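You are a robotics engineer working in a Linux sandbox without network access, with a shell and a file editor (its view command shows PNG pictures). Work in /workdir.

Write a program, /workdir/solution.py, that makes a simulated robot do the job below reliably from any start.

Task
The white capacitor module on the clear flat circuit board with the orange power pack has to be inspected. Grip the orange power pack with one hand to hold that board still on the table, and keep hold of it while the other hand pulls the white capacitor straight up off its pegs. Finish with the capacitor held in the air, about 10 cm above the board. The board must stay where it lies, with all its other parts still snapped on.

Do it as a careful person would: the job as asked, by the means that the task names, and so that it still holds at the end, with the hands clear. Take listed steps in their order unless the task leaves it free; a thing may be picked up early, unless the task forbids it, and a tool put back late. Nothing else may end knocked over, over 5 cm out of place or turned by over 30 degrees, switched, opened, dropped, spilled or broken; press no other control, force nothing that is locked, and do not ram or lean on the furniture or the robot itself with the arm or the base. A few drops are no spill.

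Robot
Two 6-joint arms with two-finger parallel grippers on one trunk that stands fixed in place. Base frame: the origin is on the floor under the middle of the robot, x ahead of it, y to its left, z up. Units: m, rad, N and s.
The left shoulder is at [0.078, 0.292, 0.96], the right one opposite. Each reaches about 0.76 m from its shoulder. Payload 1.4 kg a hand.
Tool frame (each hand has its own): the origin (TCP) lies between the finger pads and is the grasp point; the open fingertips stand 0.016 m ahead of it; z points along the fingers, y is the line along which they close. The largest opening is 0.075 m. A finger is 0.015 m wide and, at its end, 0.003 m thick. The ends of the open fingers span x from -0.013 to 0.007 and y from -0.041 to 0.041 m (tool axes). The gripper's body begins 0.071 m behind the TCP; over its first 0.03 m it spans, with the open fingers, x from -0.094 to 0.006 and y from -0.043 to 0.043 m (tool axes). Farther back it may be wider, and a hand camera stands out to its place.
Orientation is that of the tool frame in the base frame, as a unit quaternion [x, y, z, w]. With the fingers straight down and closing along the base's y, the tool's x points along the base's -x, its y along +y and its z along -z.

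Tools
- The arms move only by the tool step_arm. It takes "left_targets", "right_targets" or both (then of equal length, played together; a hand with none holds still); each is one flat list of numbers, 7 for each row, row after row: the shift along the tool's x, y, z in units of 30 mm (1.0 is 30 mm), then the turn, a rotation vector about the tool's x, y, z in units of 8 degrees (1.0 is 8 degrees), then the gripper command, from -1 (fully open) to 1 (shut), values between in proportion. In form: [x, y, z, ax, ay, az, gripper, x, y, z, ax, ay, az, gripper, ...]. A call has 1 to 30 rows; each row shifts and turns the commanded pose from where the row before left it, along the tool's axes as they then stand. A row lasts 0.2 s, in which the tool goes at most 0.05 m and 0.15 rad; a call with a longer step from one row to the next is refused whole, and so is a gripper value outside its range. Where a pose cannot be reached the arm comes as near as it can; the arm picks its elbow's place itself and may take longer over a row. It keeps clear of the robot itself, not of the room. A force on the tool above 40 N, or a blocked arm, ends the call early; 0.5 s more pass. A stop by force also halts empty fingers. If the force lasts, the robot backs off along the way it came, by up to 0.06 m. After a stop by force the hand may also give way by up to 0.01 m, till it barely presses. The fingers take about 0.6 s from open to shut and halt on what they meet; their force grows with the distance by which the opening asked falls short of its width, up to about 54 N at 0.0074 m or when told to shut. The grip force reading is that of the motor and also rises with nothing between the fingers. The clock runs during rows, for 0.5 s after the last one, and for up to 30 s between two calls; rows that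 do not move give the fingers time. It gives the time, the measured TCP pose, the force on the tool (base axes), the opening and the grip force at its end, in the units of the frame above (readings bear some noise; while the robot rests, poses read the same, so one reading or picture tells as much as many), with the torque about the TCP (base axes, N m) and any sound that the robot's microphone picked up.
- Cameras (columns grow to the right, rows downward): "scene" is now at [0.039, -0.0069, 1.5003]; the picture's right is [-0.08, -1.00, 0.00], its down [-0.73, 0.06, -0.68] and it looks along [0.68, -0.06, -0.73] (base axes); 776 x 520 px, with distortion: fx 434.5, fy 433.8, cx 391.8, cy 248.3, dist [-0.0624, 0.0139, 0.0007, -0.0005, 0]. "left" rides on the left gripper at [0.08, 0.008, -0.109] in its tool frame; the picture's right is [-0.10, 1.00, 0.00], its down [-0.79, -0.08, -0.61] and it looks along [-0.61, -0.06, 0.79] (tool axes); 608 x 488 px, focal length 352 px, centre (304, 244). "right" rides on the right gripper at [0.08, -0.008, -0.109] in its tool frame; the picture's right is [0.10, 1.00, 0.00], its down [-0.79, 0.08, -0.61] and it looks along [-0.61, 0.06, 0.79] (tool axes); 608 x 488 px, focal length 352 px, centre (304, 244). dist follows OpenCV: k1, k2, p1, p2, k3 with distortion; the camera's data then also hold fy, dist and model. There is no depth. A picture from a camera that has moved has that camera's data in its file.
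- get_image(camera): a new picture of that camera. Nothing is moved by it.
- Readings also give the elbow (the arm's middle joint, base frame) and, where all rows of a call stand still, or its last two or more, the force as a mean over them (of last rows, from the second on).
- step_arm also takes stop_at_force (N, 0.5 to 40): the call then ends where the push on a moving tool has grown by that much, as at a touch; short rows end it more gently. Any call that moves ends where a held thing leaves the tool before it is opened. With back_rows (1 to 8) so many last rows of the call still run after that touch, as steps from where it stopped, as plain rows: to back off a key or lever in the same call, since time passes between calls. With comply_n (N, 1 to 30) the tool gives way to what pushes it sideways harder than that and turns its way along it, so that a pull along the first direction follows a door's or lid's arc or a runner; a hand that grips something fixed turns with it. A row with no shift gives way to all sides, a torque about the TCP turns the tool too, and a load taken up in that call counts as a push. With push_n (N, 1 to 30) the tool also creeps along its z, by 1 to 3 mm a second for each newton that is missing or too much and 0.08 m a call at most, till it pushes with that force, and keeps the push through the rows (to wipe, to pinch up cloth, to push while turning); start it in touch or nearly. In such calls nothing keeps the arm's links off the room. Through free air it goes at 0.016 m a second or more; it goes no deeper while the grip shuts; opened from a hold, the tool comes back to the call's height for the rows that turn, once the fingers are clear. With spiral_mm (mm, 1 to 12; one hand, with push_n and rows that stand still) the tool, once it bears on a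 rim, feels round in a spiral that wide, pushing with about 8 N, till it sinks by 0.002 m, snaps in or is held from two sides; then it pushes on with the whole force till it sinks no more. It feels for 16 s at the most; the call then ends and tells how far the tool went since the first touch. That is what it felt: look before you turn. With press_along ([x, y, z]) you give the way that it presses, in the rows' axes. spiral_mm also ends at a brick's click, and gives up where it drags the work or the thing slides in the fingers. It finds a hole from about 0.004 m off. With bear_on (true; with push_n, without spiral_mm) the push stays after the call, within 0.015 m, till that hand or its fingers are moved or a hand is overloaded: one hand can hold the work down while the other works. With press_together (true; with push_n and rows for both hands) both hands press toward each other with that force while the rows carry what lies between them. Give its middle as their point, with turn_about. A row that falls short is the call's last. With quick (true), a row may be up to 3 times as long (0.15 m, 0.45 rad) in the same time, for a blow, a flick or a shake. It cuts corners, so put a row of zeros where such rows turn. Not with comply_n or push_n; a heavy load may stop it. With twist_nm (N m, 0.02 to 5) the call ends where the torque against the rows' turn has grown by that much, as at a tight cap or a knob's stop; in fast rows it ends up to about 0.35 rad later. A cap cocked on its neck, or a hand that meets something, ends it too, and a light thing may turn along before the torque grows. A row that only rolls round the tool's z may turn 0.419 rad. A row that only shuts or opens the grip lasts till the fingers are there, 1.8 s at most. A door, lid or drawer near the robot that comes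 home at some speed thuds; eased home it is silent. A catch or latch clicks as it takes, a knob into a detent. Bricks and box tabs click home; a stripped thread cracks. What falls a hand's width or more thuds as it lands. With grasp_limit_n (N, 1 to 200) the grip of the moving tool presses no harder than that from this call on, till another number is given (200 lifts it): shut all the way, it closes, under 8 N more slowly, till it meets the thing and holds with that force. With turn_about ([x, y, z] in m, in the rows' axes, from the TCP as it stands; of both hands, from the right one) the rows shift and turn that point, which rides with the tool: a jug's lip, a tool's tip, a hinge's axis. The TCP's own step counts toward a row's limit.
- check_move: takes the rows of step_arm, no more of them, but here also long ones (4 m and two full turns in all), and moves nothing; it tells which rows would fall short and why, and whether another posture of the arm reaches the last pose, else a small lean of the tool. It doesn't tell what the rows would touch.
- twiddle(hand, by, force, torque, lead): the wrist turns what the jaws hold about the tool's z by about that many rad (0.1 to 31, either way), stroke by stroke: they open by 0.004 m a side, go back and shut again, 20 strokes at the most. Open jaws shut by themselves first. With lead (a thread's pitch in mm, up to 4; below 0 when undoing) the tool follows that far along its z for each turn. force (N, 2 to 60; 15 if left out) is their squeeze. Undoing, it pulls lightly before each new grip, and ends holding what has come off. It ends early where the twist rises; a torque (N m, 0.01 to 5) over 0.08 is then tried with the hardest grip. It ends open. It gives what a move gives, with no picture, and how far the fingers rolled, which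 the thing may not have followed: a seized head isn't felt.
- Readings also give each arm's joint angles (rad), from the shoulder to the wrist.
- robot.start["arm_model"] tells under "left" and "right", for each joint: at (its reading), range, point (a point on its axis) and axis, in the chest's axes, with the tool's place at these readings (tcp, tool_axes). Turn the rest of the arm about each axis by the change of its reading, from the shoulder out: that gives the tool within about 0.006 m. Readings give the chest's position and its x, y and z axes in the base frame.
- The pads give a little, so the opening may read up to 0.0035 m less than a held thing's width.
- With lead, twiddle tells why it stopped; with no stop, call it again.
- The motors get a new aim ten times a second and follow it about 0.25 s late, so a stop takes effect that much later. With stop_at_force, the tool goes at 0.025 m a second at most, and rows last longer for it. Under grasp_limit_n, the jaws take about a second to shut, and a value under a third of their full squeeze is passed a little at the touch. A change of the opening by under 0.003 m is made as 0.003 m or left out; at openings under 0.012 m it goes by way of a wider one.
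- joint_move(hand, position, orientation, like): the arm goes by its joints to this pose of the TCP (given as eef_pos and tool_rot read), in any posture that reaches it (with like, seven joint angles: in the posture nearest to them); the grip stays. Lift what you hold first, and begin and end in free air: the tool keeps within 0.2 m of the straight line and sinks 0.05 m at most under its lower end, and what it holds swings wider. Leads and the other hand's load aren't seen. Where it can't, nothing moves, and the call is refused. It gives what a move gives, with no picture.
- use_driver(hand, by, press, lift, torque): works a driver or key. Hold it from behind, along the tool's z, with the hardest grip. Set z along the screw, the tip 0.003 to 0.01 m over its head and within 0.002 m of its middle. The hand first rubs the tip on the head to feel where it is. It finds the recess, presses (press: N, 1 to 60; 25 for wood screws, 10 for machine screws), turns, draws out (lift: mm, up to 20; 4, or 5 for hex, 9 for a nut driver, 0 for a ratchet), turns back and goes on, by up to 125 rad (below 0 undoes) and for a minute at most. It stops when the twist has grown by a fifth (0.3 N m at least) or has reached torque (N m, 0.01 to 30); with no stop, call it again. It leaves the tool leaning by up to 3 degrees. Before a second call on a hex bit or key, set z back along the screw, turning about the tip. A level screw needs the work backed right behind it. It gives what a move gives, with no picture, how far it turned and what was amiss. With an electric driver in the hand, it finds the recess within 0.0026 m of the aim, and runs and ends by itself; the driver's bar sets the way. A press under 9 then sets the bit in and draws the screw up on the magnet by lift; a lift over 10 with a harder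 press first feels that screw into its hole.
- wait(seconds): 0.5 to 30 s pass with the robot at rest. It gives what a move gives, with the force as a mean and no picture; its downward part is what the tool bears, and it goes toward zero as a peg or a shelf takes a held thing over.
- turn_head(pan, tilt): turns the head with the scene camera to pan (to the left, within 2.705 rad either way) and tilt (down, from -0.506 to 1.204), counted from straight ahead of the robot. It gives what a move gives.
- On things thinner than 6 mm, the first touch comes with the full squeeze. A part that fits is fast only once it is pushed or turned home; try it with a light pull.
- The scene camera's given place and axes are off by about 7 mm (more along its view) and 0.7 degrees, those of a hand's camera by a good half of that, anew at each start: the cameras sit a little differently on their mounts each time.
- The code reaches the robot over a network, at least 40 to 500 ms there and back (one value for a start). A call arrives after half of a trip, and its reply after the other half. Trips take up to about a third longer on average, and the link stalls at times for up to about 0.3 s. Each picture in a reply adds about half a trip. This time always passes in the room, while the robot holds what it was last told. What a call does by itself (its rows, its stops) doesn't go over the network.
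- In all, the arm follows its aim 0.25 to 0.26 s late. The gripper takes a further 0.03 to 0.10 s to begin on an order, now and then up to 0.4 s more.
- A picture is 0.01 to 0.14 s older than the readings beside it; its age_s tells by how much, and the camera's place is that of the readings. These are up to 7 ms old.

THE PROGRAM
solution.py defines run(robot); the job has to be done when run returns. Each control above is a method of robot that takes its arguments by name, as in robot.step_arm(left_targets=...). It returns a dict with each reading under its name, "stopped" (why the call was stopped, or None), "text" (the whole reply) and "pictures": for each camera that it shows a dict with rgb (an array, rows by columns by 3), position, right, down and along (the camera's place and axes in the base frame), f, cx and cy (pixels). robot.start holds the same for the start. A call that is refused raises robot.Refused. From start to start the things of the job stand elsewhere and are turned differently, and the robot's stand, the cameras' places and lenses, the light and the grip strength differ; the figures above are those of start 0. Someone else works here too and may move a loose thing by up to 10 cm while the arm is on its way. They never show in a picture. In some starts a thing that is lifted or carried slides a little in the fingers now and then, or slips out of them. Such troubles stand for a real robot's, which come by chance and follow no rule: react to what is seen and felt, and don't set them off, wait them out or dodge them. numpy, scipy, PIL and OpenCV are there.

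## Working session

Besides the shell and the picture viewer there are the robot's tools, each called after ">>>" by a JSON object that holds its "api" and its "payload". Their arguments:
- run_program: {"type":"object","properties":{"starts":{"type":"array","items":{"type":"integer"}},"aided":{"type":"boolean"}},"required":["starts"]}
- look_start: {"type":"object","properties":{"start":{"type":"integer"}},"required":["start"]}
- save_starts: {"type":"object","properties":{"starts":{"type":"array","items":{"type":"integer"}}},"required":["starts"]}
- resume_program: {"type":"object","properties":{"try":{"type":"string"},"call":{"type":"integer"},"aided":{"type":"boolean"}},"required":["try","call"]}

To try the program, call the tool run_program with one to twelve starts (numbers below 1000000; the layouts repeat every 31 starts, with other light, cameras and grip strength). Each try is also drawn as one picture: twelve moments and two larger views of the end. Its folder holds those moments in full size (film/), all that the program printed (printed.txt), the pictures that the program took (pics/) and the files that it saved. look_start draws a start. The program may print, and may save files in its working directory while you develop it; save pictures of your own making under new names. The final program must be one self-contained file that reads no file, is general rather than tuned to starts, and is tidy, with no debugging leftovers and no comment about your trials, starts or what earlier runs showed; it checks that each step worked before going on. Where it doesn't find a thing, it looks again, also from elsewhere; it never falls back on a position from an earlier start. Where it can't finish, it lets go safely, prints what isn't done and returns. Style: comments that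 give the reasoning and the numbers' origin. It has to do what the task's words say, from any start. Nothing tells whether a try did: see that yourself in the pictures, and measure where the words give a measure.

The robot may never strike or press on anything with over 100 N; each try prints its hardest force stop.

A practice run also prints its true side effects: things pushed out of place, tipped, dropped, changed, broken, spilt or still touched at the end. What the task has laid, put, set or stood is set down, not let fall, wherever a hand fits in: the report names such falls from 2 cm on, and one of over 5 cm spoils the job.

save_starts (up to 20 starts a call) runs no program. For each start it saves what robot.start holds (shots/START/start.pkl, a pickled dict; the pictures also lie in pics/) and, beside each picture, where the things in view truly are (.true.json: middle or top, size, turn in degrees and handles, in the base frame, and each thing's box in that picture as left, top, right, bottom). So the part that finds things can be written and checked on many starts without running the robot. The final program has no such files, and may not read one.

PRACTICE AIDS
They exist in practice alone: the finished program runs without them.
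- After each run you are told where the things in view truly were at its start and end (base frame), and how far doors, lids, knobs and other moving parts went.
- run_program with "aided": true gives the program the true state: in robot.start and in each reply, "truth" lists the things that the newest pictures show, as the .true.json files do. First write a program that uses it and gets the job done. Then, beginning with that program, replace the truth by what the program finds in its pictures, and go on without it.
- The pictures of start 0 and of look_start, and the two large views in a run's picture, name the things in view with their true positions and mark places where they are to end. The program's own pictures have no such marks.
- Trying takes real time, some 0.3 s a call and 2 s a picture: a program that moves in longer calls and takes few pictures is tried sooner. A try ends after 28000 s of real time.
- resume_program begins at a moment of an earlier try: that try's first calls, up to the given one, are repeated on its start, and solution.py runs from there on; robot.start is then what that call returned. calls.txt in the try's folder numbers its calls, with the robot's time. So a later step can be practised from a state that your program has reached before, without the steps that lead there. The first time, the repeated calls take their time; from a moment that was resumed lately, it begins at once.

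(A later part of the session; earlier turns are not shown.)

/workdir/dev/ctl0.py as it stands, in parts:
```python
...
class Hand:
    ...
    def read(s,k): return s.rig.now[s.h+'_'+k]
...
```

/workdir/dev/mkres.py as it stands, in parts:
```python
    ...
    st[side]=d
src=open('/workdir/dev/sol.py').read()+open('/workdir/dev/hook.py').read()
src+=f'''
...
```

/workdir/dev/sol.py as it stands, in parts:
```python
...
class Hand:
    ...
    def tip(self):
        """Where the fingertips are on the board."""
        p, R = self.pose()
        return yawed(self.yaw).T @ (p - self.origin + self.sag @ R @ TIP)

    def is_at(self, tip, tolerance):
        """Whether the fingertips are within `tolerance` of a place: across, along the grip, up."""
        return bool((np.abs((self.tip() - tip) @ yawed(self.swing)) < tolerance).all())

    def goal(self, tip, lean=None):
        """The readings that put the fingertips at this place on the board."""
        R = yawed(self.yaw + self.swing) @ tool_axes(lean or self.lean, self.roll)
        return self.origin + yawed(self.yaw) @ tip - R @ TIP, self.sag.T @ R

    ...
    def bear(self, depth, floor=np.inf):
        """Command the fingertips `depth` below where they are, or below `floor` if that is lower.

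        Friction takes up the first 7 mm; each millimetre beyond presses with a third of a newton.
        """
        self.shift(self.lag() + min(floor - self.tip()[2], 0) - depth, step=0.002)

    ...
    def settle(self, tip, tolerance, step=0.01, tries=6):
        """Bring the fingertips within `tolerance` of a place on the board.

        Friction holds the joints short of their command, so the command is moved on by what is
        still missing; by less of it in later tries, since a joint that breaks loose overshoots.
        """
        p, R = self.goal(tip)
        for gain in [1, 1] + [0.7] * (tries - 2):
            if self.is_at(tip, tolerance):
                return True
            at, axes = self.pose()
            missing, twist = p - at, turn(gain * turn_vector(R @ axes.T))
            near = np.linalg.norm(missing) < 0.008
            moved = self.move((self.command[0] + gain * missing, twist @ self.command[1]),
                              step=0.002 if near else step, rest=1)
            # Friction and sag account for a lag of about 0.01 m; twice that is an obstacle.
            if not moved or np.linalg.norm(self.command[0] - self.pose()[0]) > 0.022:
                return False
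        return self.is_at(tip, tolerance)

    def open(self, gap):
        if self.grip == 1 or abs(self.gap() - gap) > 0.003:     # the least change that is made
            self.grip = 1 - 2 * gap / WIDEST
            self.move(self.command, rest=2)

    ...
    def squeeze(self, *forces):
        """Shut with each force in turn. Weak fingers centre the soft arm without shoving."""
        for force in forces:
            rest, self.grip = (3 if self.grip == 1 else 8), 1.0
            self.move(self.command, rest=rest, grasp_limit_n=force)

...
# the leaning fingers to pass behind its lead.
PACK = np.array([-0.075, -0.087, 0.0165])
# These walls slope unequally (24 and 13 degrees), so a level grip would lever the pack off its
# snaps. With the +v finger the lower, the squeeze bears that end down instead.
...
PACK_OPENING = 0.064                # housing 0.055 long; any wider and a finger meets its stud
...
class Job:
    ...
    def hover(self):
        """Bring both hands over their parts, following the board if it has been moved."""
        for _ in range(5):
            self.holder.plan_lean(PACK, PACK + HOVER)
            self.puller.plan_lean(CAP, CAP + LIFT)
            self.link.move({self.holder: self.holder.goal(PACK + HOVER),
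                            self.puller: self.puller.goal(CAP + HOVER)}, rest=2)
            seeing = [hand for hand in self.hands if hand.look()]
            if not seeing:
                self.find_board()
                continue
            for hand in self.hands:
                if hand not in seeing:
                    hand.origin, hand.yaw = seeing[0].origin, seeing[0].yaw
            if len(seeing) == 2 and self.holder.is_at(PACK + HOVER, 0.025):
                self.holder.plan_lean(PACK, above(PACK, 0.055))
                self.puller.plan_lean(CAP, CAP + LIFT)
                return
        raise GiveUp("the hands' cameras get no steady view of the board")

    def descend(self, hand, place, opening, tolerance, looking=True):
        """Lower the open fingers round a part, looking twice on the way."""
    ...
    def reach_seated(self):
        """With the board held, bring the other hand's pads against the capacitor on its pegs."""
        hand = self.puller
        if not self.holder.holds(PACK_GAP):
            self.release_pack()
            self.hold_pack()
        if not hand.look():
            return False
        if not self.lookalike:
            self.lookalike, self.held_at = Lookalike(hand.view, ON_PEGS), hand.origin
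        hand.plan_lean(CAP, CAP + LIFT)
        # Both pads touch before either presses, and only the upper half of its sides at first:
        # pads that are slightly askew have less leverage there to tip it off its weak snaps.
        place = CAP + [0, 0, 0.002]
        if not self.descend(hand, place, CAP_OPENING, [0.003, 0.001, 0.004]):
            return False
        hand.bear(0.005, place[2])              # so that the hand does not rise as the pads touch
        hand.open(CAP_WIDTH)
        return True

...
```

```bash
cd /workdir && for d in runs/045_start32 runs/045_start34; do echo "== $d"; grep -E "PACK_OPENING =|^PACK =" $d/solution.py | cut -c1-60; grep -E '^[0-9]+ R tip|!!' $d/trace.txt | sed -E 's/\[ +/[/g; s/ +/ /g; s/ rot \[[^]]*\]//' | awk '/!!/{print; next}{w=$6; gsub("]","",w); if(w+0<24) print}' | head -9 | cut -c1-100; done
```

```text
== runs/045_start32
PACK = np.array([-0.075, -0.087, 0.0175])
PACK_OPENING = 0.064                # housing 0.055 long; an
 !! 11 ["right hand out of reach, approached as far as the arm can: row 7 (row 7: the arm can't take
24 R tip [-75.7 -88. 15.4] lag [-8.3 -0.9 -17.3] F [2.5 3.4 -0.2] gap 64.1 0.1 t 31.8
25 R tip [-74.8 -87.3 17.3] lag [-8. -1.1 -17.6] F [-2.2 -1.9 -1.1] gap 64.1 0.0 t 33.0
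26 R tip [-72.9 -87.2 12.8] lag [-6.6 -0.4 -0.5] F [3.1 3.6 5.5] gap 64.1 0.7 t 35.8
 !! 27 ['heard: pop, pop']
27 R tip [-73.3 -87.6 9.7] lag [-6.8 -1. -3.6] F [2.6 2.7 4.7] gap 55.4 14.7 t 38.7
28 R tip [-72.9 -87.4 8.4] lag [-6.6 -0.7 14.7] F [2.2 3.4 10.8] gap 55.4 14.1 t 41.3
29 R tip [-72.7 -87.5 8.5] lag [-6.5 -0.7 14.8] F [3. 3.3 9.2] gap 55.4 13.9 t 42.7
31 R tip [-73.2 -87.8 9.1] lag [-6.8 -1.1 3.7] F [-8.3 -5.6 4.4] gap 55.4 14.0 t 45.5
== runs/045_start34
PACK = np.array([-0.075, -0.087, 0.0175])
PACK_OPENING = 0.064                # housing 0.055 long; an
 !! 13 ["right hand out of reach, approached as far as the arm can: row 6 (row 6: the arm can't take
26 R tip [-73.3 -88. 19.9] lag [-0.6 1.6 -0.4] F [0. 1. 0.8] gap 64.0 0.1 t 38.5
27 R tip [-74.9 -88. 16.1] lag [-0.3 0.7 -1.8] F [0.9 -0.3 2.6] gap 64.0 0.0 t 39.9
28 R tip [-75.6 -88.2 12.4] lag [-0.9 0.3 0.3] F [3. 2.2 2.9] gap 64.0 0.1 t 41.2
 !! 29 ['heard: pop, pop']
29 R tip [-76.1 -89.1 10.4] lag [-1.1 -0.6 -1.7] F [0.6 1.5 2.3] gap 55.1 12.2 t 44.3
30 R tip [-75.8 -89.2 9.5] lag [-0.9 -0.7 15.1] F [1.5 1.8 8.8] gap 55.1 11.1 t 46.9
31 R tip [-75.8 -89.1 9.5] lag [-0.9 -0.6 15.1] F [2.6 2.3 7.8] gap 55.1 11.6 t 48.4
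33 R tip [-75.8 -88.7 10.1] lag [-1. -0.2 3.6] F [-3.6 -2.2 2.8] gap 55.1 11.8 t 51.8
```

```bash
cd /workdir && python - <<'E'
s=open('dev/sol.py').read()
def sub(old,new):
    global s
    assert s.count(old)==1,old
    s=s.replace(old,new)
sub('''        still missing; by less of it in later tries, since a joint that breaks loose overshoots.
        """
        p, R = self.goal(tip)
''','''        still missing; by less of it in later tries, since a joint that breaks loose overshoots.
        A height that will do is left alone: an overshoot there is the worst, and slow to undo.
        """
        p, R = self.goal(tip)
''')
sub('''            near = np.linalg.norm(missing) < 0.008
''','''            missing[2] *= not self.is_at(tip, np.add(tolerance, [np.inf, np.inf, 0]))
            near = np.linalg.norm(missing) < 0.008
''')
sub('''PACK = np.array([-0.075, -0.087, 0.0165])
''','''PACK = np.array([-0.075, -0.087, 0.017])
PACK_FLOOR = 0.0135                 # any lower, and a finger catches the switch module beside it
''')
sub('''        for _ in range(5):
            self.hover()
            deep = False
            if self.descend(hand, place, PACK_OPENING, [0.003, 0.0015, 0.002]):
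                # Moving jaws shake the joints loose, and the hand then makes for its command. So
                # that goes just below the aim, as the sloping walls push the fingers up.
                hand.bear(0.0025, place[2])
                hand.squeeze(10)
''','''        for _ in range(7):
            self.hover()
            deep = False
            arrived = self.descend(hand, place, PACK_OPENING, [0.003, 0.0015, 0.003])
            if arrived:
                # Moving jaws shake the joints loose, and the hand then makes for its command. So
                # that goes just below the aim, as the sloping walls push the fingers up.
                hand.bear(hand.tip()[2] - place[2] + 0.003)
            if hand.tip()[2] < PACK_FLOOR:
                place = place + [0, 0, 0.0015]
            elif arrived:
                hand.squeeze(10)
''')
sub('''[0.003, 0.001, 0.004]):
            return False
        hand.bear(0.005, place[2]) ''','''[0.003, 0.001, 0.0035]):
            return False
        hand.bear(0.006, place[2]) ''')
open('dev/sol.py','w').write(s)
E
awk 'length>100' dev/sol.py; cat dev/sol.py dev/hook.py > solution.py
grep -h "^truly, at the start" runs/*/printed.txt 2>/dev/null | head -1 | cut -c1-50
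for d in runs/0{31,45,49,55,60,61,70}_*; do n=${d##*start}; l=$(grep "lean right" $d/trace.txt | tail -2 | head -1 | awk '{print $3}'); echo "$((n%31)) $l"; done | sort -n | awk '{a[$1]=a[$1]" "$2} END{for(k in a) print k":"a[k]}' | sort -n | tr '\n' ';'
```

```text
0: 14 14 16;1: 20 20 20 20 20;2: 18 18;3: 14 14 14 14 14 14;4: 14 14 14;5: 22 22 24;6: 16 16;7: 22;8: 16 16;9: 22 22;10: 14;11: 22 22;12: 14 14;13: 14;14: 14 14 14 14;15: 14;18: 18;19: 20 20;20: 30 32 32 32;22: 28 28 28;23: 14;28: 16;29: 14;30: 14 14;
```

>>> {"api": "run_program", "payload": {"starts": [175,206,237,268,299,330,208,239,270,222]}}

```text
start 175: the program ran to its end; ended at 79 s after 75 calls; force stops 0; side effects: none; picture: runs/071_start175/film.png
truly, at the start (base frame, m): power pack middle [0.558, -0.016, 0.816], turned 20.0 degrees; capacitor module middle [0.556, 0.192, 0.81], turned 20.0 degrees; tapped resistor middle [0.559, 0.104, 0.81], turned 20.0 degrees; upper medium link middle [0.602, 0.149, 0.817], turned 20.0 degrees; short link middle [0.606, 0.18, 0.81], turned 20.0 degrees; short link middle [0.573, 0.064, 0.817], turned 20.0 degrees; short link middle [0.598, 0.118, 0.81], turned 20.0 degrees; circuit board middle [0.59, 0.1, 0.804], turned 20.0 degrees; jack plug middle [0.541, 0.0, 0.835], turned 20.0 degrees; lower medium link middle [0.578, 0.051, 0.81], turned 20.0 degrees; lead middle [0.538, -0.035, 0.843]; short link middle [0.574, 0.02, 0.81], turned 20.0 degrees; tapped resistor middle [0.638, 0.132, 0.81], turned 20.0 degrees; short link middle [0.652, 0.093, 0.817], turned 20.0 degrees; tapped resistor middle [0.64, 0.044, 0.81], turned 20.0 degrees; main switch middle [0.604, -0.029, 0.824], slid to 0.0 (shut 0.0, open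 0.006)
truly, at the end (base frame, m): power pack middle [0.56, -0.016, 0.816], turned 20.0 degrees; capacitor module middle [0.558, 0.193, 0.908], turned 20.0 degrees; lead middle [0.539, -0.035, 0.843]; jack plug middle [0.542, 0.0, 0.835], turned 20.0 degrees; main switch middle [0.605, -0.029, 0.824], slid to 0.0 (shut 0.0, open 0.006); short link middle [0.576, 0.02, 0.81], turned 20.0 degrees; slide switch module middle [0.608, -0.028, 0.817], turned 20.0 degrees; upper medium link middle [0.603, 0.149, 0.817], turned 20.0 degrees; short link middle [0.607, 0.181, 0.81], turned 20.0 degrees; lower medium link middle [0.579, 0.051, 0.81], turned 20.0 degrees; short link middle [0.574, 0.064, 0.817], turned 20.0 degrees; short link middle [0.599, 0.118, 0.81], turned 20.0 degrees; tapped resistor middle [0.56, 0.104, 0.81], turned 20.0 degrees; short link middle [0.646, 0.031, 0.817], turned 20.0 degrees; tapped resistor middle [0.639, 0.133, 0.81], turned 20.0 degrees; circuit board middle [0.591, 0.1, 0.804], turned 20.0 degrees
truly, parts that move: main switch slides from 0 (shut) to 6 (open) mm: 0 at the start, 0 to 0 on the way, 0 at the end
The capacitor is held 10 cm above the board.

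start 206: the program ran to its end; ended at 63 s after 77 calls; force stops 0; side effects: none; picture: runs/071_start206/film.png
truly, at the start (base frame, m): power pack middle [0.558, -0.016, 0.816], turned 20.0 degrees; capacitor module middle [0.556, 0.192, 0.81], turned 20.0 degrees; lead middle [0.538, -0.035, 0.843]; tapped resistor middle [0.559, 0.104, 0.81], turned 20.0 degrees; jack plug middle [0.541, 0.0, 0.835], turned 20.0 degrees; short link middle [0.573, 0.064, 0.817], turned 20.0 degrees; lower medium link middle [0.578, 0.051, 0.81], turned 20.0 degrees; upper medium link middle [0.602, 0.149, 0.817], turned 20.0 degrees; circuit board middle [0.59, 0.1, 0.804], turned 20.0 degrees; short link middle [0.598, 0.118, 0.81], turned 20.0 degrees; short link middle [0.574, 0.02, 0.81], turned 20.0 degrees; short link middle [0.606, 0.18, 0.81], turned 20.0 degrees; main switch middle [0.604, -0.029, 0.824], slid to 0.0 (shut 0.0, open 0.006); tapped resistor middle [0.638, 0.132, 0.81], turned 20.0 degrees; slide switch module middle [0.607, -0.028, 0.817], turned 20.0 degrees; short link middle [0.652, 0.093, 0.817], turned 20.0 degrees
truly, at the end (base frame, m): power pack middle [0.56, -0.017, 0.816], turned 20.0 degrees; capacitor module middle [0.559, 0.19, 0.913], turned 21.0 degrees; lead middle [0.539, -0.036, 0.843]; jack plug middle [0.542, -0.001, 0.835], turned 20.0 degrees; main switch middle [0.606, -0.03, 0.824], slid to 0.0 (shut 0.0, open 0.006); short link middle [0.576, 0.019, 0.81], turned 20.0 degrees; slide switch module middle [0.608, -0.029, 0.817], turned 20.0 degrees; upper medium link middle [0.603, 0.148, 0.817], turned 20.0 degrees; short link middle [0.606, 0.179, 0.81], turned 20.0 degrees; lower medium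 link middle [0.579, 0.05, 0.81], turned 20.0 degrees; short link middle [0.574, 0.063, 0.817], turned 20.0 degrees; short link middle [0.599, 0.117, 0.81], turned 20.0 degrees; tapped resistor middle [0.56, 0.102, 0.81], turned 20.0 degrees; tapped resistor middle [0.639, 0.132, 0.81], turned 20.0 degrees; circuit board middle [0.591, 0.099, 0.804], turned 20.0 degrees; short link middle [0.646, 0.03, 0.817], turned 20.0 degrees
truly, parts that move: main switch slides from 0 (shut) to 6 (open) mm: 0 at the start, 0 to 0 on the way, 0 at the end
The capacitor is held 10 cm above the board.

start 237: the program ran to its end; ended at 83 s after 75 calls; force stops 0; side effects: none; picture: runs/071_start237/film.png
truly, at the start (base frame, m): power pack middle [0.558, -0.016, 0.816], turned 20.0 degrees; capacitor module middle [0.556, 0.192, 0.81], turned 20.0 degrees; tapped resistor middle [0.559, 0.104, 0.81], turned 20.0 degrees; jack plug middle [0.541, 0.0, 0.835], turned 20.0 degrees; lead middle [0.538, -0.035, 0.843]; short link middle [0.573, 0.064, 0.817], turned 20.0 degrees; lower medium link middle [0.578, 0.051, 0.81], turned 20.0 degrees; upper medium link middle [0.602, 0.149, 0.817], turned 20.0 degrees; circuit board middle [0.59, 0.1, 0.804], turned 20.0 degrees; short link middle [0.598, 0.118, 0.81], turned 20.0 degrees; short link middle [0.574, 0.02, 0.81], turned 20.0 degrees; short link middle [0.606, 0.18, 0.81], turned 20.0 degrees; tapped resistor middle [0.638, 0.132, 0.81], turned 20.0 degrees; main switch middle [0.604, -0.029, 0.824], slid to 0.0 (shut 0.0, open 0.006); slide switch module middle [0.607, -0.028, 0.817], turned 20.0 degrees; short link middle [0.652, 0.093, 0.817], turned 20.0 degrees
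truly, at the end (base frame, m): power pack middle [0.56, -0.016, 0.816], turned 20.0 degrees; capacitor module middle [0.557, 0.193, 0.911], turned 20.0 degrees; lead middle [0.539, -0.035, 0.843]; jack plug middle [0.542, 0.001, 0.835], turned 20.0 degrees; main switch middle [0.606, -0.029, 0.824], slid to 0.0 (shut 0.0, open 0.006); short link middle [0.576, 0.02, 0.81], turned 20.0 degrees; slide switch module middle [0.608, -0.028, 0.817], turned 20.0 degrees; upper medium link middle [0.604, 0.15, 0.817], turned 20.0 degrees; short link middle [0.607, 0.181, 0.81], turned 20.0 degrees; lower medium link middle [0.58, 0.051, 0.81], turned 20.0 degrees; short link middle [0.575, 0.065, 0.817], turned 20.0 degrees; short link middle [0.6, 0.118, 0.81], turned 20.0 degrees; tapped resistor middle [0.561, 0.104, 0.81], turned 20.0 degrees; tapped resistor middle [0.639, 0.133, 0.81], turned 20.0 degrees; circuit board middle [0.592, 0.1, 0.804], turned 20.0 degrees; short link middle [0.647, 0.031, 0.817], turned 20.0 degrees
truly, parts that move: main switch slides from 0 (shut) to 6 (open) mm: 0 at the start, 0 to 0 on the way, 0 at the end
The capacitor is held 10 cm above the board.

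start 268: the program ran to its end; ended at 93 s after 75 calls; force stops 0; side effects: none; picture: runs/071_start268/film.png
truly, at the start (base frame, m): power pack middle [0.558, -0.016, 0.816], turned 20.0 degrees; capacitor module middle [0.556, 0.192, 0.81], turned 20.0 degrees; tapped resistor middle [0.559, 0.104, 0.81], turned 20.0 degrees; jack plug middle [0.541, 0.0, 0.835], turned 20.0 degrees; short link middle [0.573, 0.064, 0.817], turned 20.0 degrees; lead middle [0.538, -0.035, 0.843]; lower medium link middle [0.578, 0.051, 0.81], turned 20.0 degrees; upper medium link middle [0.602, 0.149, 0.817], turned 20.0 degrees; circuit board middle [0.59, 0.1, 0.804], turned 20.0 degrees; short link middle [0.598, 0.118, 0.81], turned 20.0 degrees; short link middle [0.574, 0.02, 0.81], turned 20.0 degrees; short link middle [0.606, 0.18, 0.81], turned 20.0 degrees; tapped resistor middle [0.638, 0.132, 0.81], turned 20.0 degrees; main switch middle [0.604, -0.029, 0.824], slid to 0.0 (shut 0.0, open 0.006); slide switch module middle [0.607, -0.028, 0.817], turned 20.0 degrees; short link middle [0.652, 0.093, 0.817], turned 20.0 degrees
truly, at the end (base frame, m): power pack middle [0.559, -0.016, 0.816], turned 20.0 degrees; capacitor module middle [0.558, 0.195, 0.909], turned 20.0 degrees; lead middle [0.539, -0.035, 0.843]; jack plug middle [0.542, 0.001, 0.835], turned 20.0 degrees; main switch middle [0.605, -0.028, 0.824], slid to 0.0 (shut 0.0, open 0.006); short link middle [0.575, 0.02, 0.81], turned 20.0 degrees; upper medium link middle [0.603, 0.15, 0.817], turned 20.0 degrees; short link middle [0.606, 0.181, 0.81], turned 20.0 degrees; slide switch module middle [0.608, -0.027, 0.817], turned 20.0 degrees; short link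 middle [0.574, 0.065, 0.817], turned 20.0 degrees; lower medium link middle [0.579, 0.052, 0.81], turned 20.0 degrees; short link middle [0.599, 0.119, 0.81], turned 20.0 degrees; tapped resistor middle [0.56, 0.104, 0.81], turned 20.0 degrees; tapped resistor middle [0.638, 0.133, 0.81], turned 20.0 degrees; circuit board middle [0.591, 0.101, 0.804], turned 20.0 degrees; short link middle [0.646, 0.031, 0.817], turned 20.0 degrees
truly, parts that move: main switch slides from 0 (shut) to 6 (open) mm: 0 at the start, 0 to 0 on the way, 0 at the end
The capacitor is held 10 cm above the board.

start 299: the program ran to its end; ended at 72 s after 73 calls; force stops 0; side effects: none; picture: runs/071_start299/film.png
truly, at the start (base frame, m): power pack middle [0.558, -0.016, 0.816], turned 20.0 degrees; capacitor module middle [0.556, 0.192, 0.81], turned 20.0 degrees; tapped resistor middle [0.559, 0.104, 0.81], turned 20.0 degrees; upper medium link middle [0.602, 0.149, 0.817], turned 20.0 degrees; short link middle [0.573, 0.064, 0.817], turned 20.0 degrees; short link middle [0.606, 0.18, 0.81], turned 20.0 degrees; jack plug middle [0.541, 0.0, 0.835], turned 20.0 degrees; short link middle [0.598, 0.118, 0.81], turned 20.0 degrees; circuit board middle [0.59, 0.1, 0.804], turned 20.0 degrees; lower medium link middle [0.578, 0.051, 0.81], turned 20.0 degrees; lead middle [0.538, -0.035, 0.843]; short link middle [0.574, 0.02, 0.81], turned 20.0 degrees; tapped resistor middle [0.638, 0.132, 0.81], turned 20.0 degrees; short link middle [0.652, 0.093, 0.817], turned 20.0 degrees; tapped resistor middle [0.64, 0.044, 0.81], turned 20.0 degrees; main switch middle [0.604, -0.029, 0.824], slid to 0.0 (shut 0.0, open 0.006)
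truly, at the end (base frame, m): power pack middle [0.559, -0.015, 0.816], turned 20.0 degrees; capacitor module middle [0.56, 0.192, 0.912], turned 20.0 degrees; lead middle [0.539, -0.034, 0.843]; jack plug middle [0.542, 0.001, 0.835], turned 20.0 degrees; main switch middle [0.605, -0.028, 0.824], slid to -0.0 (shut 0.0, open 0.006); short link middle [0.575, 0.021, 0.81], turned 20.0 degrees; slide switch module middle [0.608, -0.027, 0.817], turned 20.0 degrees; upper medium link middle [0.603, 0.15, 0.817], turned 20.0 degrees; short link middle [0.606, 0.181, 0.81], turned 20.0 degrees; lower medium link middle [0.579, 0.052, 0.81], turned 20.0 degrees; short link middle [0.574, 0.065, 0.817], turned 20.0 degrees; short link middle [0.599, 0.119, 0.81], turned 20.0 degrees; tapped resistor middle [0.56, 0.105, 0.81], turned 20.0 degrees; tapped resistor middle [0.639, 0.134, 0.81], turned 20.0 degrees; short link middle [0.646, 0.032, 0.817], turned 20.0 degrees; circuit board middle [0.591, 0.101, 0.804], turned 20.0 degrees
truly, parts that move: main switch slides from 0 (shut) to 6 (open) mm: 0 at the start, 0 to 0 on the way, -0 at the end
The capacitor is held 10 cm above the board.

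start 330: the program ran to its end; ended at 62 s after 72 calls; force stops 0; side effects: none; picture: runs/071_start330/film.png
truly, at the start (base frame, m): power pack middle [0.558, -0.016, 0.816], turned 20.0 degrees; capacitor module middle [0.556, 0.192, 0.81], turned 20.0 degrees; lead middle [0.538, -0.035, 0.843]; jack plug middle [0.541, 0.0, 0.835], turned 20.0 degrees; tapped resistor middle [0.559, 0.104, 0.81], turned 20.0 degrees; upper medium link middle [0.602, 0.149, 0.817], turned 20.0 degrees; short link middle [0.606, 0.18, 0.81], turned 20.0 degrees; short link middle [0.573, 0.064, 0.817], turned 20.0 degrees; short link middle [0.598, 0.118, 0.81], turned 20.0 degrees; short link middle [0.574, 0.02, 0.81], turned 20.0 degrees; main switch middle [0.604, -0.029, 0.824], slid to 0.0 (shut 0.0, open 0.006); circuit board middle [0.59, 0.1, 0.804], turned 20.0 degrees; slide switch module middle [0.607, -0.028, 0.817], turned 20.0 degrees; lower medium link middle [0.578, 0.051, 0.81], turned 20.0 degrees; tapped resistor middle [0.638, 0.132, 0.81], turned 20.0 degrees; short link middle [0.652, 0.093, 0.817], turned 20.0 degrees
truly, at the end (base frame, m): power pack middle [0.56, -0.016, 0.816], turned 20.0 degrees; capacitor module middle [0.555, 0.193, 0.911], turned 21.0 degrees; lead middle [0.539, -0.035, 0.843]; jack plug middle [0.542, 0.001, 0.835], turned 20.0 degrees; main switch middle [0.605, -0.028, 0.824], slid to 0.0 (shut 0.0, open 0.006); short link middle [0.576, 0.02, 0.81], turned 20.0 degrees; slide switch module middle [0.608, -0.027, 0.817], turned 20.0 degrees; upper medium link middle [0.603, 0.15, 0.817], turned 20.0 degrees; lower medium link middle [0.579, 0.052, 0.81], turned 20.0 degrees; short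 link middle [0.606, 0.181, 0.81], turned 20.0 degrees; short link middle [0.574, 0.065, 0.817], turned 20.0 degrees; tapped resistor middle [0.56, 0.104, 0.81], turned 20.0 degrees; short link middle [0.599, 0.119, 0.81], turned 20.0 degrees; short link middle [0.646, 0.031, 0.817], turned 20.0 degrees; tapped resistor middle [0.639, 0.133, 0.81], turned 20.0 degrees; circuit board middle [0.591, 0.101, 0.804], turned 20.0 degrees
truly, parts that move: main switch slides from 0 (shut) to 6 (open) mm: 0 at the start, 0 to 0 on the way, 0 at the end
The capacitor is held 10 cm above the board.

start 208: the program ran to its end; ended at 94 s after 77 calls; force stops 0; side effects: none; picture: runs/071_start208/film.png
truly, at the start (base frame, m): power pack middle [0.558, -0.066, 0.816], turned 20.0 degrees; capacitor module middle [0.556, 0.142, 0.81], turned 20.0 degrees; tapped resistor middle [0.559, 0.054, 0.81], turned 20.0 degrees; jack plug middle [0.541, -0.05, 0.835], turned 20.0 degrees; upper medium link middle [0.602, 0.099, 0.817], turned 20.0 degrees; short link middle [0.573, 0.014, 0.817], turned 20.0 degrees; short link middle [0.606, 0.13, 0.81], turned 20.0 degrees; short link middle [0.598, 0.068, 0.81], turned 20.0 degrees; circuit board middle [0.59, 0.05, 0.804], turned 20.0 degrees; lower medium link middle [0.578, 0.001, 0.81], turned 20.0 degrees; lead middle [0.538, -0.085, 0.843]; short link middle [0.574, -0.03, 0.81], turned 20.0 degrees; tapped resistor middle [0.638, 0.082, 0.81], turned 20.0 degrees; short link middle [0.652, 0.043, 0.817], turned 20.0 degrees; tapped resistor middle [0.64, -0.006, 0.81], turned 20.0 degrees; main switch middle [0.604, -0.079, 0.824], slid to 0.0 (shut 0.0, open 0.006)
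truly, at the end (base frame, m): power pack middle [0.559, -0.066, 0.816], turned 20.0 degrees; capacitor module middle [0.554, 0.142, 0.911], turned 20.0 degrees; lead middle [0.539, -0.085, 0.843]; jack plug middle [0.542, -0.049, 0.835], turned 20.0 degrees; main switch middle [0.605, -0.078, 0.824], slid to 0.0 (shut 0.0, open 0.006); short link middle [0.576, -0.03, 0.81], turned 20.0 degrees; slide switch module middle [0.608, -0.077, 0.817], turned 20.0 degrees; upper medium link middle [0.603, 0.1, 0.817], turned 20.0 degrees; short link middle [0.607, 0.131, 0.81], turned 20.0 degrees; lower medium link middle [0.579, 0.001, 0.81], turned 20.0 degrees; short link middle [0.574, 0.015, 0.817], turned 20.0 degrees; short link middle [0.599, 0.068, 0.81], turned 20.0 degrees; tapped resistor middle [0.56, 0.054, 0.81], turned 20.0 degrees; tapped resistor middle [0.639, 0.083, 0.81], turned 20.0 degrees; circuit board middle [0.591, 0.051, 0.804], turned 20.0 degrees; short link middle [0.646, -0.019, 0.817], turned 20.0 degrees
truly, parts that move: main switch slides from 0 (shut) to 6 (open) mm: 0 at the start, 0 to 0 on the way, 0 at the end
The capacitor is held 10 cm above the board.

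start 239: the program ran to its end; ended at 75 s after 77 calls; force stops 0; side effects: none; picture: runs/071_start239/film.png
truly, at the start (base frame, m): power pack middle [0.558, -0.066, 0.816], turned 20.0 degrees; capacitor module middle [0.556, 0.142, 0.81], turned 20.0 degrees; tapped resistor middle [0.559, 0.054, 0.81], turned 20.0 degrees; jack plug middle [0.541, -0.05, 0.835], turned 20.0 degrees; short link middle [0.573, 0.014, 0.817], turned 20.0 degrees; upper medium link middle [0.602, 0.099, 0.817], turned 20.0 degrees; short link middle [0.606, 0.13, 0.81], turned 20.0 degrees; short link middle [0.598, 0.068, 0.81], turned 20.0 degrees; circuit board middle [0.59, 0.05, 0.804], turned 20.0 degrees; lead middle [0.538, -0.085, 0.843]; lower medium link middle [0.578, 0.001, 0.81], turned 20.0 degrees; short link middle [0.574, -0.03, 0.81], turned 20.0 degrees; tapped resistor middle [0.638, 0.082, 0.81], turned 20.0 degrees; short link middle [0.652, 0.043, 0.817], turned 20.0 degrees; tapped resistor middle [0.64, -0.006, 0.81], turned 20.0 degrees; slide switch module middle [0.607, -0.078, 0.817], turned 20.0 degrees
truly, at the end (base frame, m): power pack middle [0.56, -0.066, 0.816], turned 20.0 degrees; capacitor module middle [0.556, 0.143, 0.911], turned 20.0 degrees; lead middle [0.539, -0.084, 0.843]; jack plug middle [0.542, -0.049, 0.835], turned 20.0 degrees; short link middle [0.576, -0.029, 0.81], turned 20.0 degrees; main switch middle [0.605, -0.078, 0.824], slid to 0.0 (shut 0.0, open 0.006); slide switch module middle [0.608, -0.077, 0.817], turned 20.0 degrees; upper medium link middle [0.603, 0.1, 0.817], turned 20.0 degrees; short link middle [0.607, 0.131, 0.81], turned 20.0 degrees; lower medium link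 middle [0.579, 0.002, 0.81], turned 20.0 degrees; short link middle [0.575, 0.015, 0.817], turned 20.0 degrees; short link middle [0.6, 0.069, 0.81], turned 20.0 degrees; tapped resistor middle [0.56, 0.054, 0.81], turned 20.0 degrees; short link middle [0.646, -0.019, 0.817], turned 20.0 degrees; tapped resistor middle [0.639, 0.083, 0.81], turned 20.0 degrees; circuit board middle [0.591, 0.051, 0.804], turned 20.0 degrees
truly, parts that move: main switch slides from 0 (shut) to 6 (open) mm: 0 at the start, 0 to 0 on the way, 0 at the end
The capacitor is held 10 cm above the board.

start 270: the program ran to its end; ended at 68 s after 73 calls; force stops 0; side effects: none; picture: runs/071_start270/film.png
truly, at the start (base frame, m): power pack middle [0.558, -0.066, 0.816], turned 20.0 degrees; capacitor module middle [0.556, 0.142, 0.81], turned 20.0 degrees; tapped resistor middle [0.559, 0.054, 0.81], turned 20.0 degrees; jack plug middle [0.541, -0.05, 0.835], turned 20.0 degrees; upper medium link middle [0.602, 0.099, 0.817], turned 20.0 degrees; short link middle [0.573, 0.014, 0.817], turned 20.0 degrees; short link middle [0.606, 0.13, 0.81], turned 20.0 degrees; short link middle [0.598, 0.068, 0.81], turned 20.0 degrees; circuit board middle [0.59, 0.05, 0.804], turned 20.0 degrees; lower medium link middle [0.578, 0.001, 0.81], turned 20.0 degrees; lead middle [0.538, -0.085, 0.843]; short link middle [0.574, -0.03, 0.81], turned 20.0 degrees; tapped resistor middle [0.638, 0.082, 0.81], turned 20.0 degrees; short link middle [0.652, 0.043, 0.817], turned 20.0 degrees; main switch middle [0.604, -0.079, 0.824], slid to 0.0 (shut 0.0, open 0.006); tapped resistor middle [0.64, -0.006, 0.81], turned 20.0 degrees
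truly, at the end (base frame, m): power pack middle [0.559, -0.066, 0.816], turned 20.0 degrees; capacitor module middle [0.559, 0.142, 0.915], turned 20.0 degrees; lead middle [0.539, -0.085, 0.843]; jack plug middle [0.542, -0.05, 0.835], turned 20.0 degrees; main switch middle [0.605, -0.079, 0.824], slid to 0.0 (shut 0.0, open 0.006); short link middle [0.576, -0.03, 0.81], turned 20.0 degrees; slide switch module middle [0.608, -0.078, 0.817], turned 20.0 degrees; lower medium link middle [0.579, 0.001, 0.81], turned 20.0 degrees; short link middle [0.574, 0.015, 0.817], turned 20.0 degrees; upper medium link middle [0.603, 0.099, 0.817], turned 20.0 degrees; short link middle [0.607, 0.131, 0.81], turned 20.0 degrees; short link middle [0.599, 0.068, 0.81], turned 20.0 degrees; short link middle [0.646, -0.019, 0.817], turned 20.0 degrees; tapped resistor middle [0.56, 0.054, 0.81], turned 20.0 degrees; tapped resistor middle [0.641, -0.006, 0.81], turned 20.0 degrees; fuse module middle [0.66, -0.058, 0.81], turned 20.0 degrees
truly, parts that move: main switch slides from 0 (shut) to 6 (open) mm: 0 at the start, 0 to 0 on the way, 0 at the end
The capacitor is held 10 cm above the board.

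start 222: the program ran to its end; ended at 68 s after 70 calls; force stops 0; side effects: none; picture: runs/071_start222/film.png
truly, at the start (base frame, m): power pack middle [0.508, -0.016, 0.816], turned 20.0 degrees; capacitor module middle [0.506, 0.192, 0.81], turned 20.0 degrees; tapped resistor middle [0.509, 0.104, 0.81], turned 20.0 degrees; short link middle [0.556, 0.18, 0.81], turned 20.0 degrees; upper medium link middle [0.552, 0.149, 0.817], turned 20.0 degrees; short link middle [0.548, 0.118, 0.81], turned 20.0 degrees; short link middle [0.523, 0.064, 0.817], turned 20.0 degrees; circuit board middle [0.54, 0.1, 0.804], turned 20.0 degrees; jack plug middle [0.491, 0.0, 0.835], turned 20.0 degrees; lower medium link middle [0.528, 0.051, 0.81], turned 20.0 degrees; tapped resistor middle [0.588, 0.132, 0.81], turned 20.0 degrees; short link middle [0.524, 0.02, 0.81], turned 20.0 degrees; lead middle [0.488, -0.035, 0.843]; short link middle [0.602, 0.093, 0.817], turned 20.0 degrees; tapped resistor middle [0.59, 0.044, 0.81], turned 20.0 degrees; short link middle [0.595, 0.031, 0.817], turned 20.0 degrees
truly, at the end (base frame, m): power pack middle [0.509, -0.016, 0.816], turned 20.0 degrees; capacitor module middle [0.51, 0.192, 0.91], turned 20.0 degrees; lead middle [0.488, -0.035, 0.843]; jack plug middle [0.491, 0.0, 0.835], turned 20.0 degrees; main switch middle [0.554, -0.029, 0.824], slid to 0.0 (shut 0.0, open 0.006); short link middle [0.525, 0.02, 0.81], turned 20.0 degrees; slide switch module middle [0.557, -0.028, 0.817], turned 20.0 degrees; upper medium link middle [0.552, 0.149, 0.817], turned 20.0 degrees; short link middle [0.556, 0.18, 0.81], turned 20.0 degrees; lower medium link middle [0.528, 0.051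, 0.81], turned 20.0 degrees; short link middle [0.524, 0.064, 0.817], turned 20.0 degrees; short link middle [0.549, 0.118, 0.81], turned 20.0 degrees; tapped resistor middle [0.509, 0.104, 0.81], turned 20.0 degrees; tapped resistor middle [0.588, 0.133, 0.81], turned 20.0 degrees; circuit board middle [0.54, 0.1, 0.804], turned 20.0 degrees; short link middle [0.595, 0.031, 0.817], turned 20.0 degrees
truly, parts that move: main switch slides from 0 (shut) to 6 (open) mm: 0 at the start, 0 to 0 on the way, 0 at the end
The capacitor is held 10 cm above the board.
```

```bash
cd /workdir && cp dev/sol_v5.py solution.py; cat > dev/packw.sh <<'E'
for d in runs/$1_*; do echo "$d L$(grep "lean right" $d/trace.txt | tail -2 | head -1 | awk '{print $3}'): $(grep -E '^[0-9]+ R tip' $d/trace.txt | sed -E 's/\[ +/[/g; s/ +/ /g; s/\]//g' | awk '{w=$6; for(i=1;i<=NF;i++) if($i=="gap") g=$(i+1); if(w<24){printf "%s/%.0f%s ", w, $10, (g<63?"g"g:"")} else if(p<24 && p>0) printf "| "; p=w}')"; done
E
bash dev/packw.sh 071; python dev/touch.py 'runs/071_*'
```

```text
runs/071_start175 L32: 19.5/10 19.5/6 17.9/4g49.0 17.3/15g49.0 17.4/16g49.0 17.8/2g57.1 19.4/-1g57.1 | 
runs/071_start206 L32: 20.8/9 15.2/7 15.1/1 14.9/1g53.7 14./15g53.7 14.1/15g53.7 14.9/3g61.7 15.6/-2g61.7 | 
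runs/071_start208 L28: 15.7/8 15./1 14.9/1g53.5 14.6/16g53.5 14.5/16g53.2 14./2g61.3 12.9/-3g61.3 | 
runs/071_start222 L24: 14.8/5 14.8/1 14.7/1g53.9 13.8/15g53.9 13.9/15g53.7 12.3/0g61.6 10.3/-2g61.6 | 
runs/071_start237 L32: 17.1/9 17.3/3 17.7/4g49.1 17.2/16g48.9 17.3/16g48.9 17.5/2g57.0 17.8/-2g57.0 | 
runs/071_start239 L28: 15.1/6 15./1 15./1g53.9 14.6/16g53.9 14.6/16g53.9 12.8/0g61.9 12.7/-1g61.9 | 
runs/071_start268 L32: 17.9/5 17.8/4 17.8/4g48.8 17.4/16g48.8 17.4/16g48.8 15.6/0g56.9 13.9/-2g56.9 | 
runs/071_start270 L28: 18.1/6 18.1/4 16.9/3g49.3 16.5/16g49.3 16.5/16g49.3 16.9/2g57.4 19./-0g57.4 | 
runs/071_start299 L32: 18.6/8 18.6/5 15.7/2g53.6 15.1/15g53.2 15./15g53.2 15.5/2g61.2 12.5/-6g61.2 | 
runs/071_start330 L32: 18.7/8 18.8/5 18.7/5g49.0 18.1/15g49.0 18.2/16g49.0 17.8/2g57.0 17.9/-2g57.0 | 
2 071_start237 c43 lean24 v98.4 dv-0.9 -0.1 w7.2 sink2.0 lag6 dt1.9 g22.4 f1.9
2 071_start299 c43 lean24 v98.8 dv-0.7 -0.9 w9.4 sink2.7 lag7 dt1.6 g22.4 f1.3
4 071_start175 c43 lean24 v98.7 dv-0.5 -0.2 w7.3 sink1.6 lag6 dt1.8 g22.4 f1.7
5 071_start206 c47 lean24 v98.3 dv+0.3 +0.2 w8.4 sink2.4 lag6 dt1.4 g22.3 f0.9
5 071_start208 c45 lean26 v98.9 dv-1.9 -2.3 w7.5 sink3.0 lag6 dt2.1 g22.4 f1.6
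5 071_start239 c43 lean26 v98.8 dv-1.6 -1.7 w7.3 sink1.9 lag5 dt1.6 g22.3 f1.1
5 071_start270 c43 lean26 v97.6 dv+0.5 +0.4 w8.2 sink2.6 lag6 dt1.6 g22.3 f1.3
5 071_start330 c40 lean24 v98.7 dv-0.5 -0.9 w7.8 sink2.7 lag6 dt1.4 g22.3 f1.3
6 071_start222 c40 lean14 v97.7 dv+0.2 +0.0 w7.1 sink2.0 lag6 dt1.6 g22.2 f1.2
6 071_start268 c43 lean24 v98.1 dv-0.6 -0.8 w7.0 sink2.2 lag6 dt6.6 g22.3 f1.7
```

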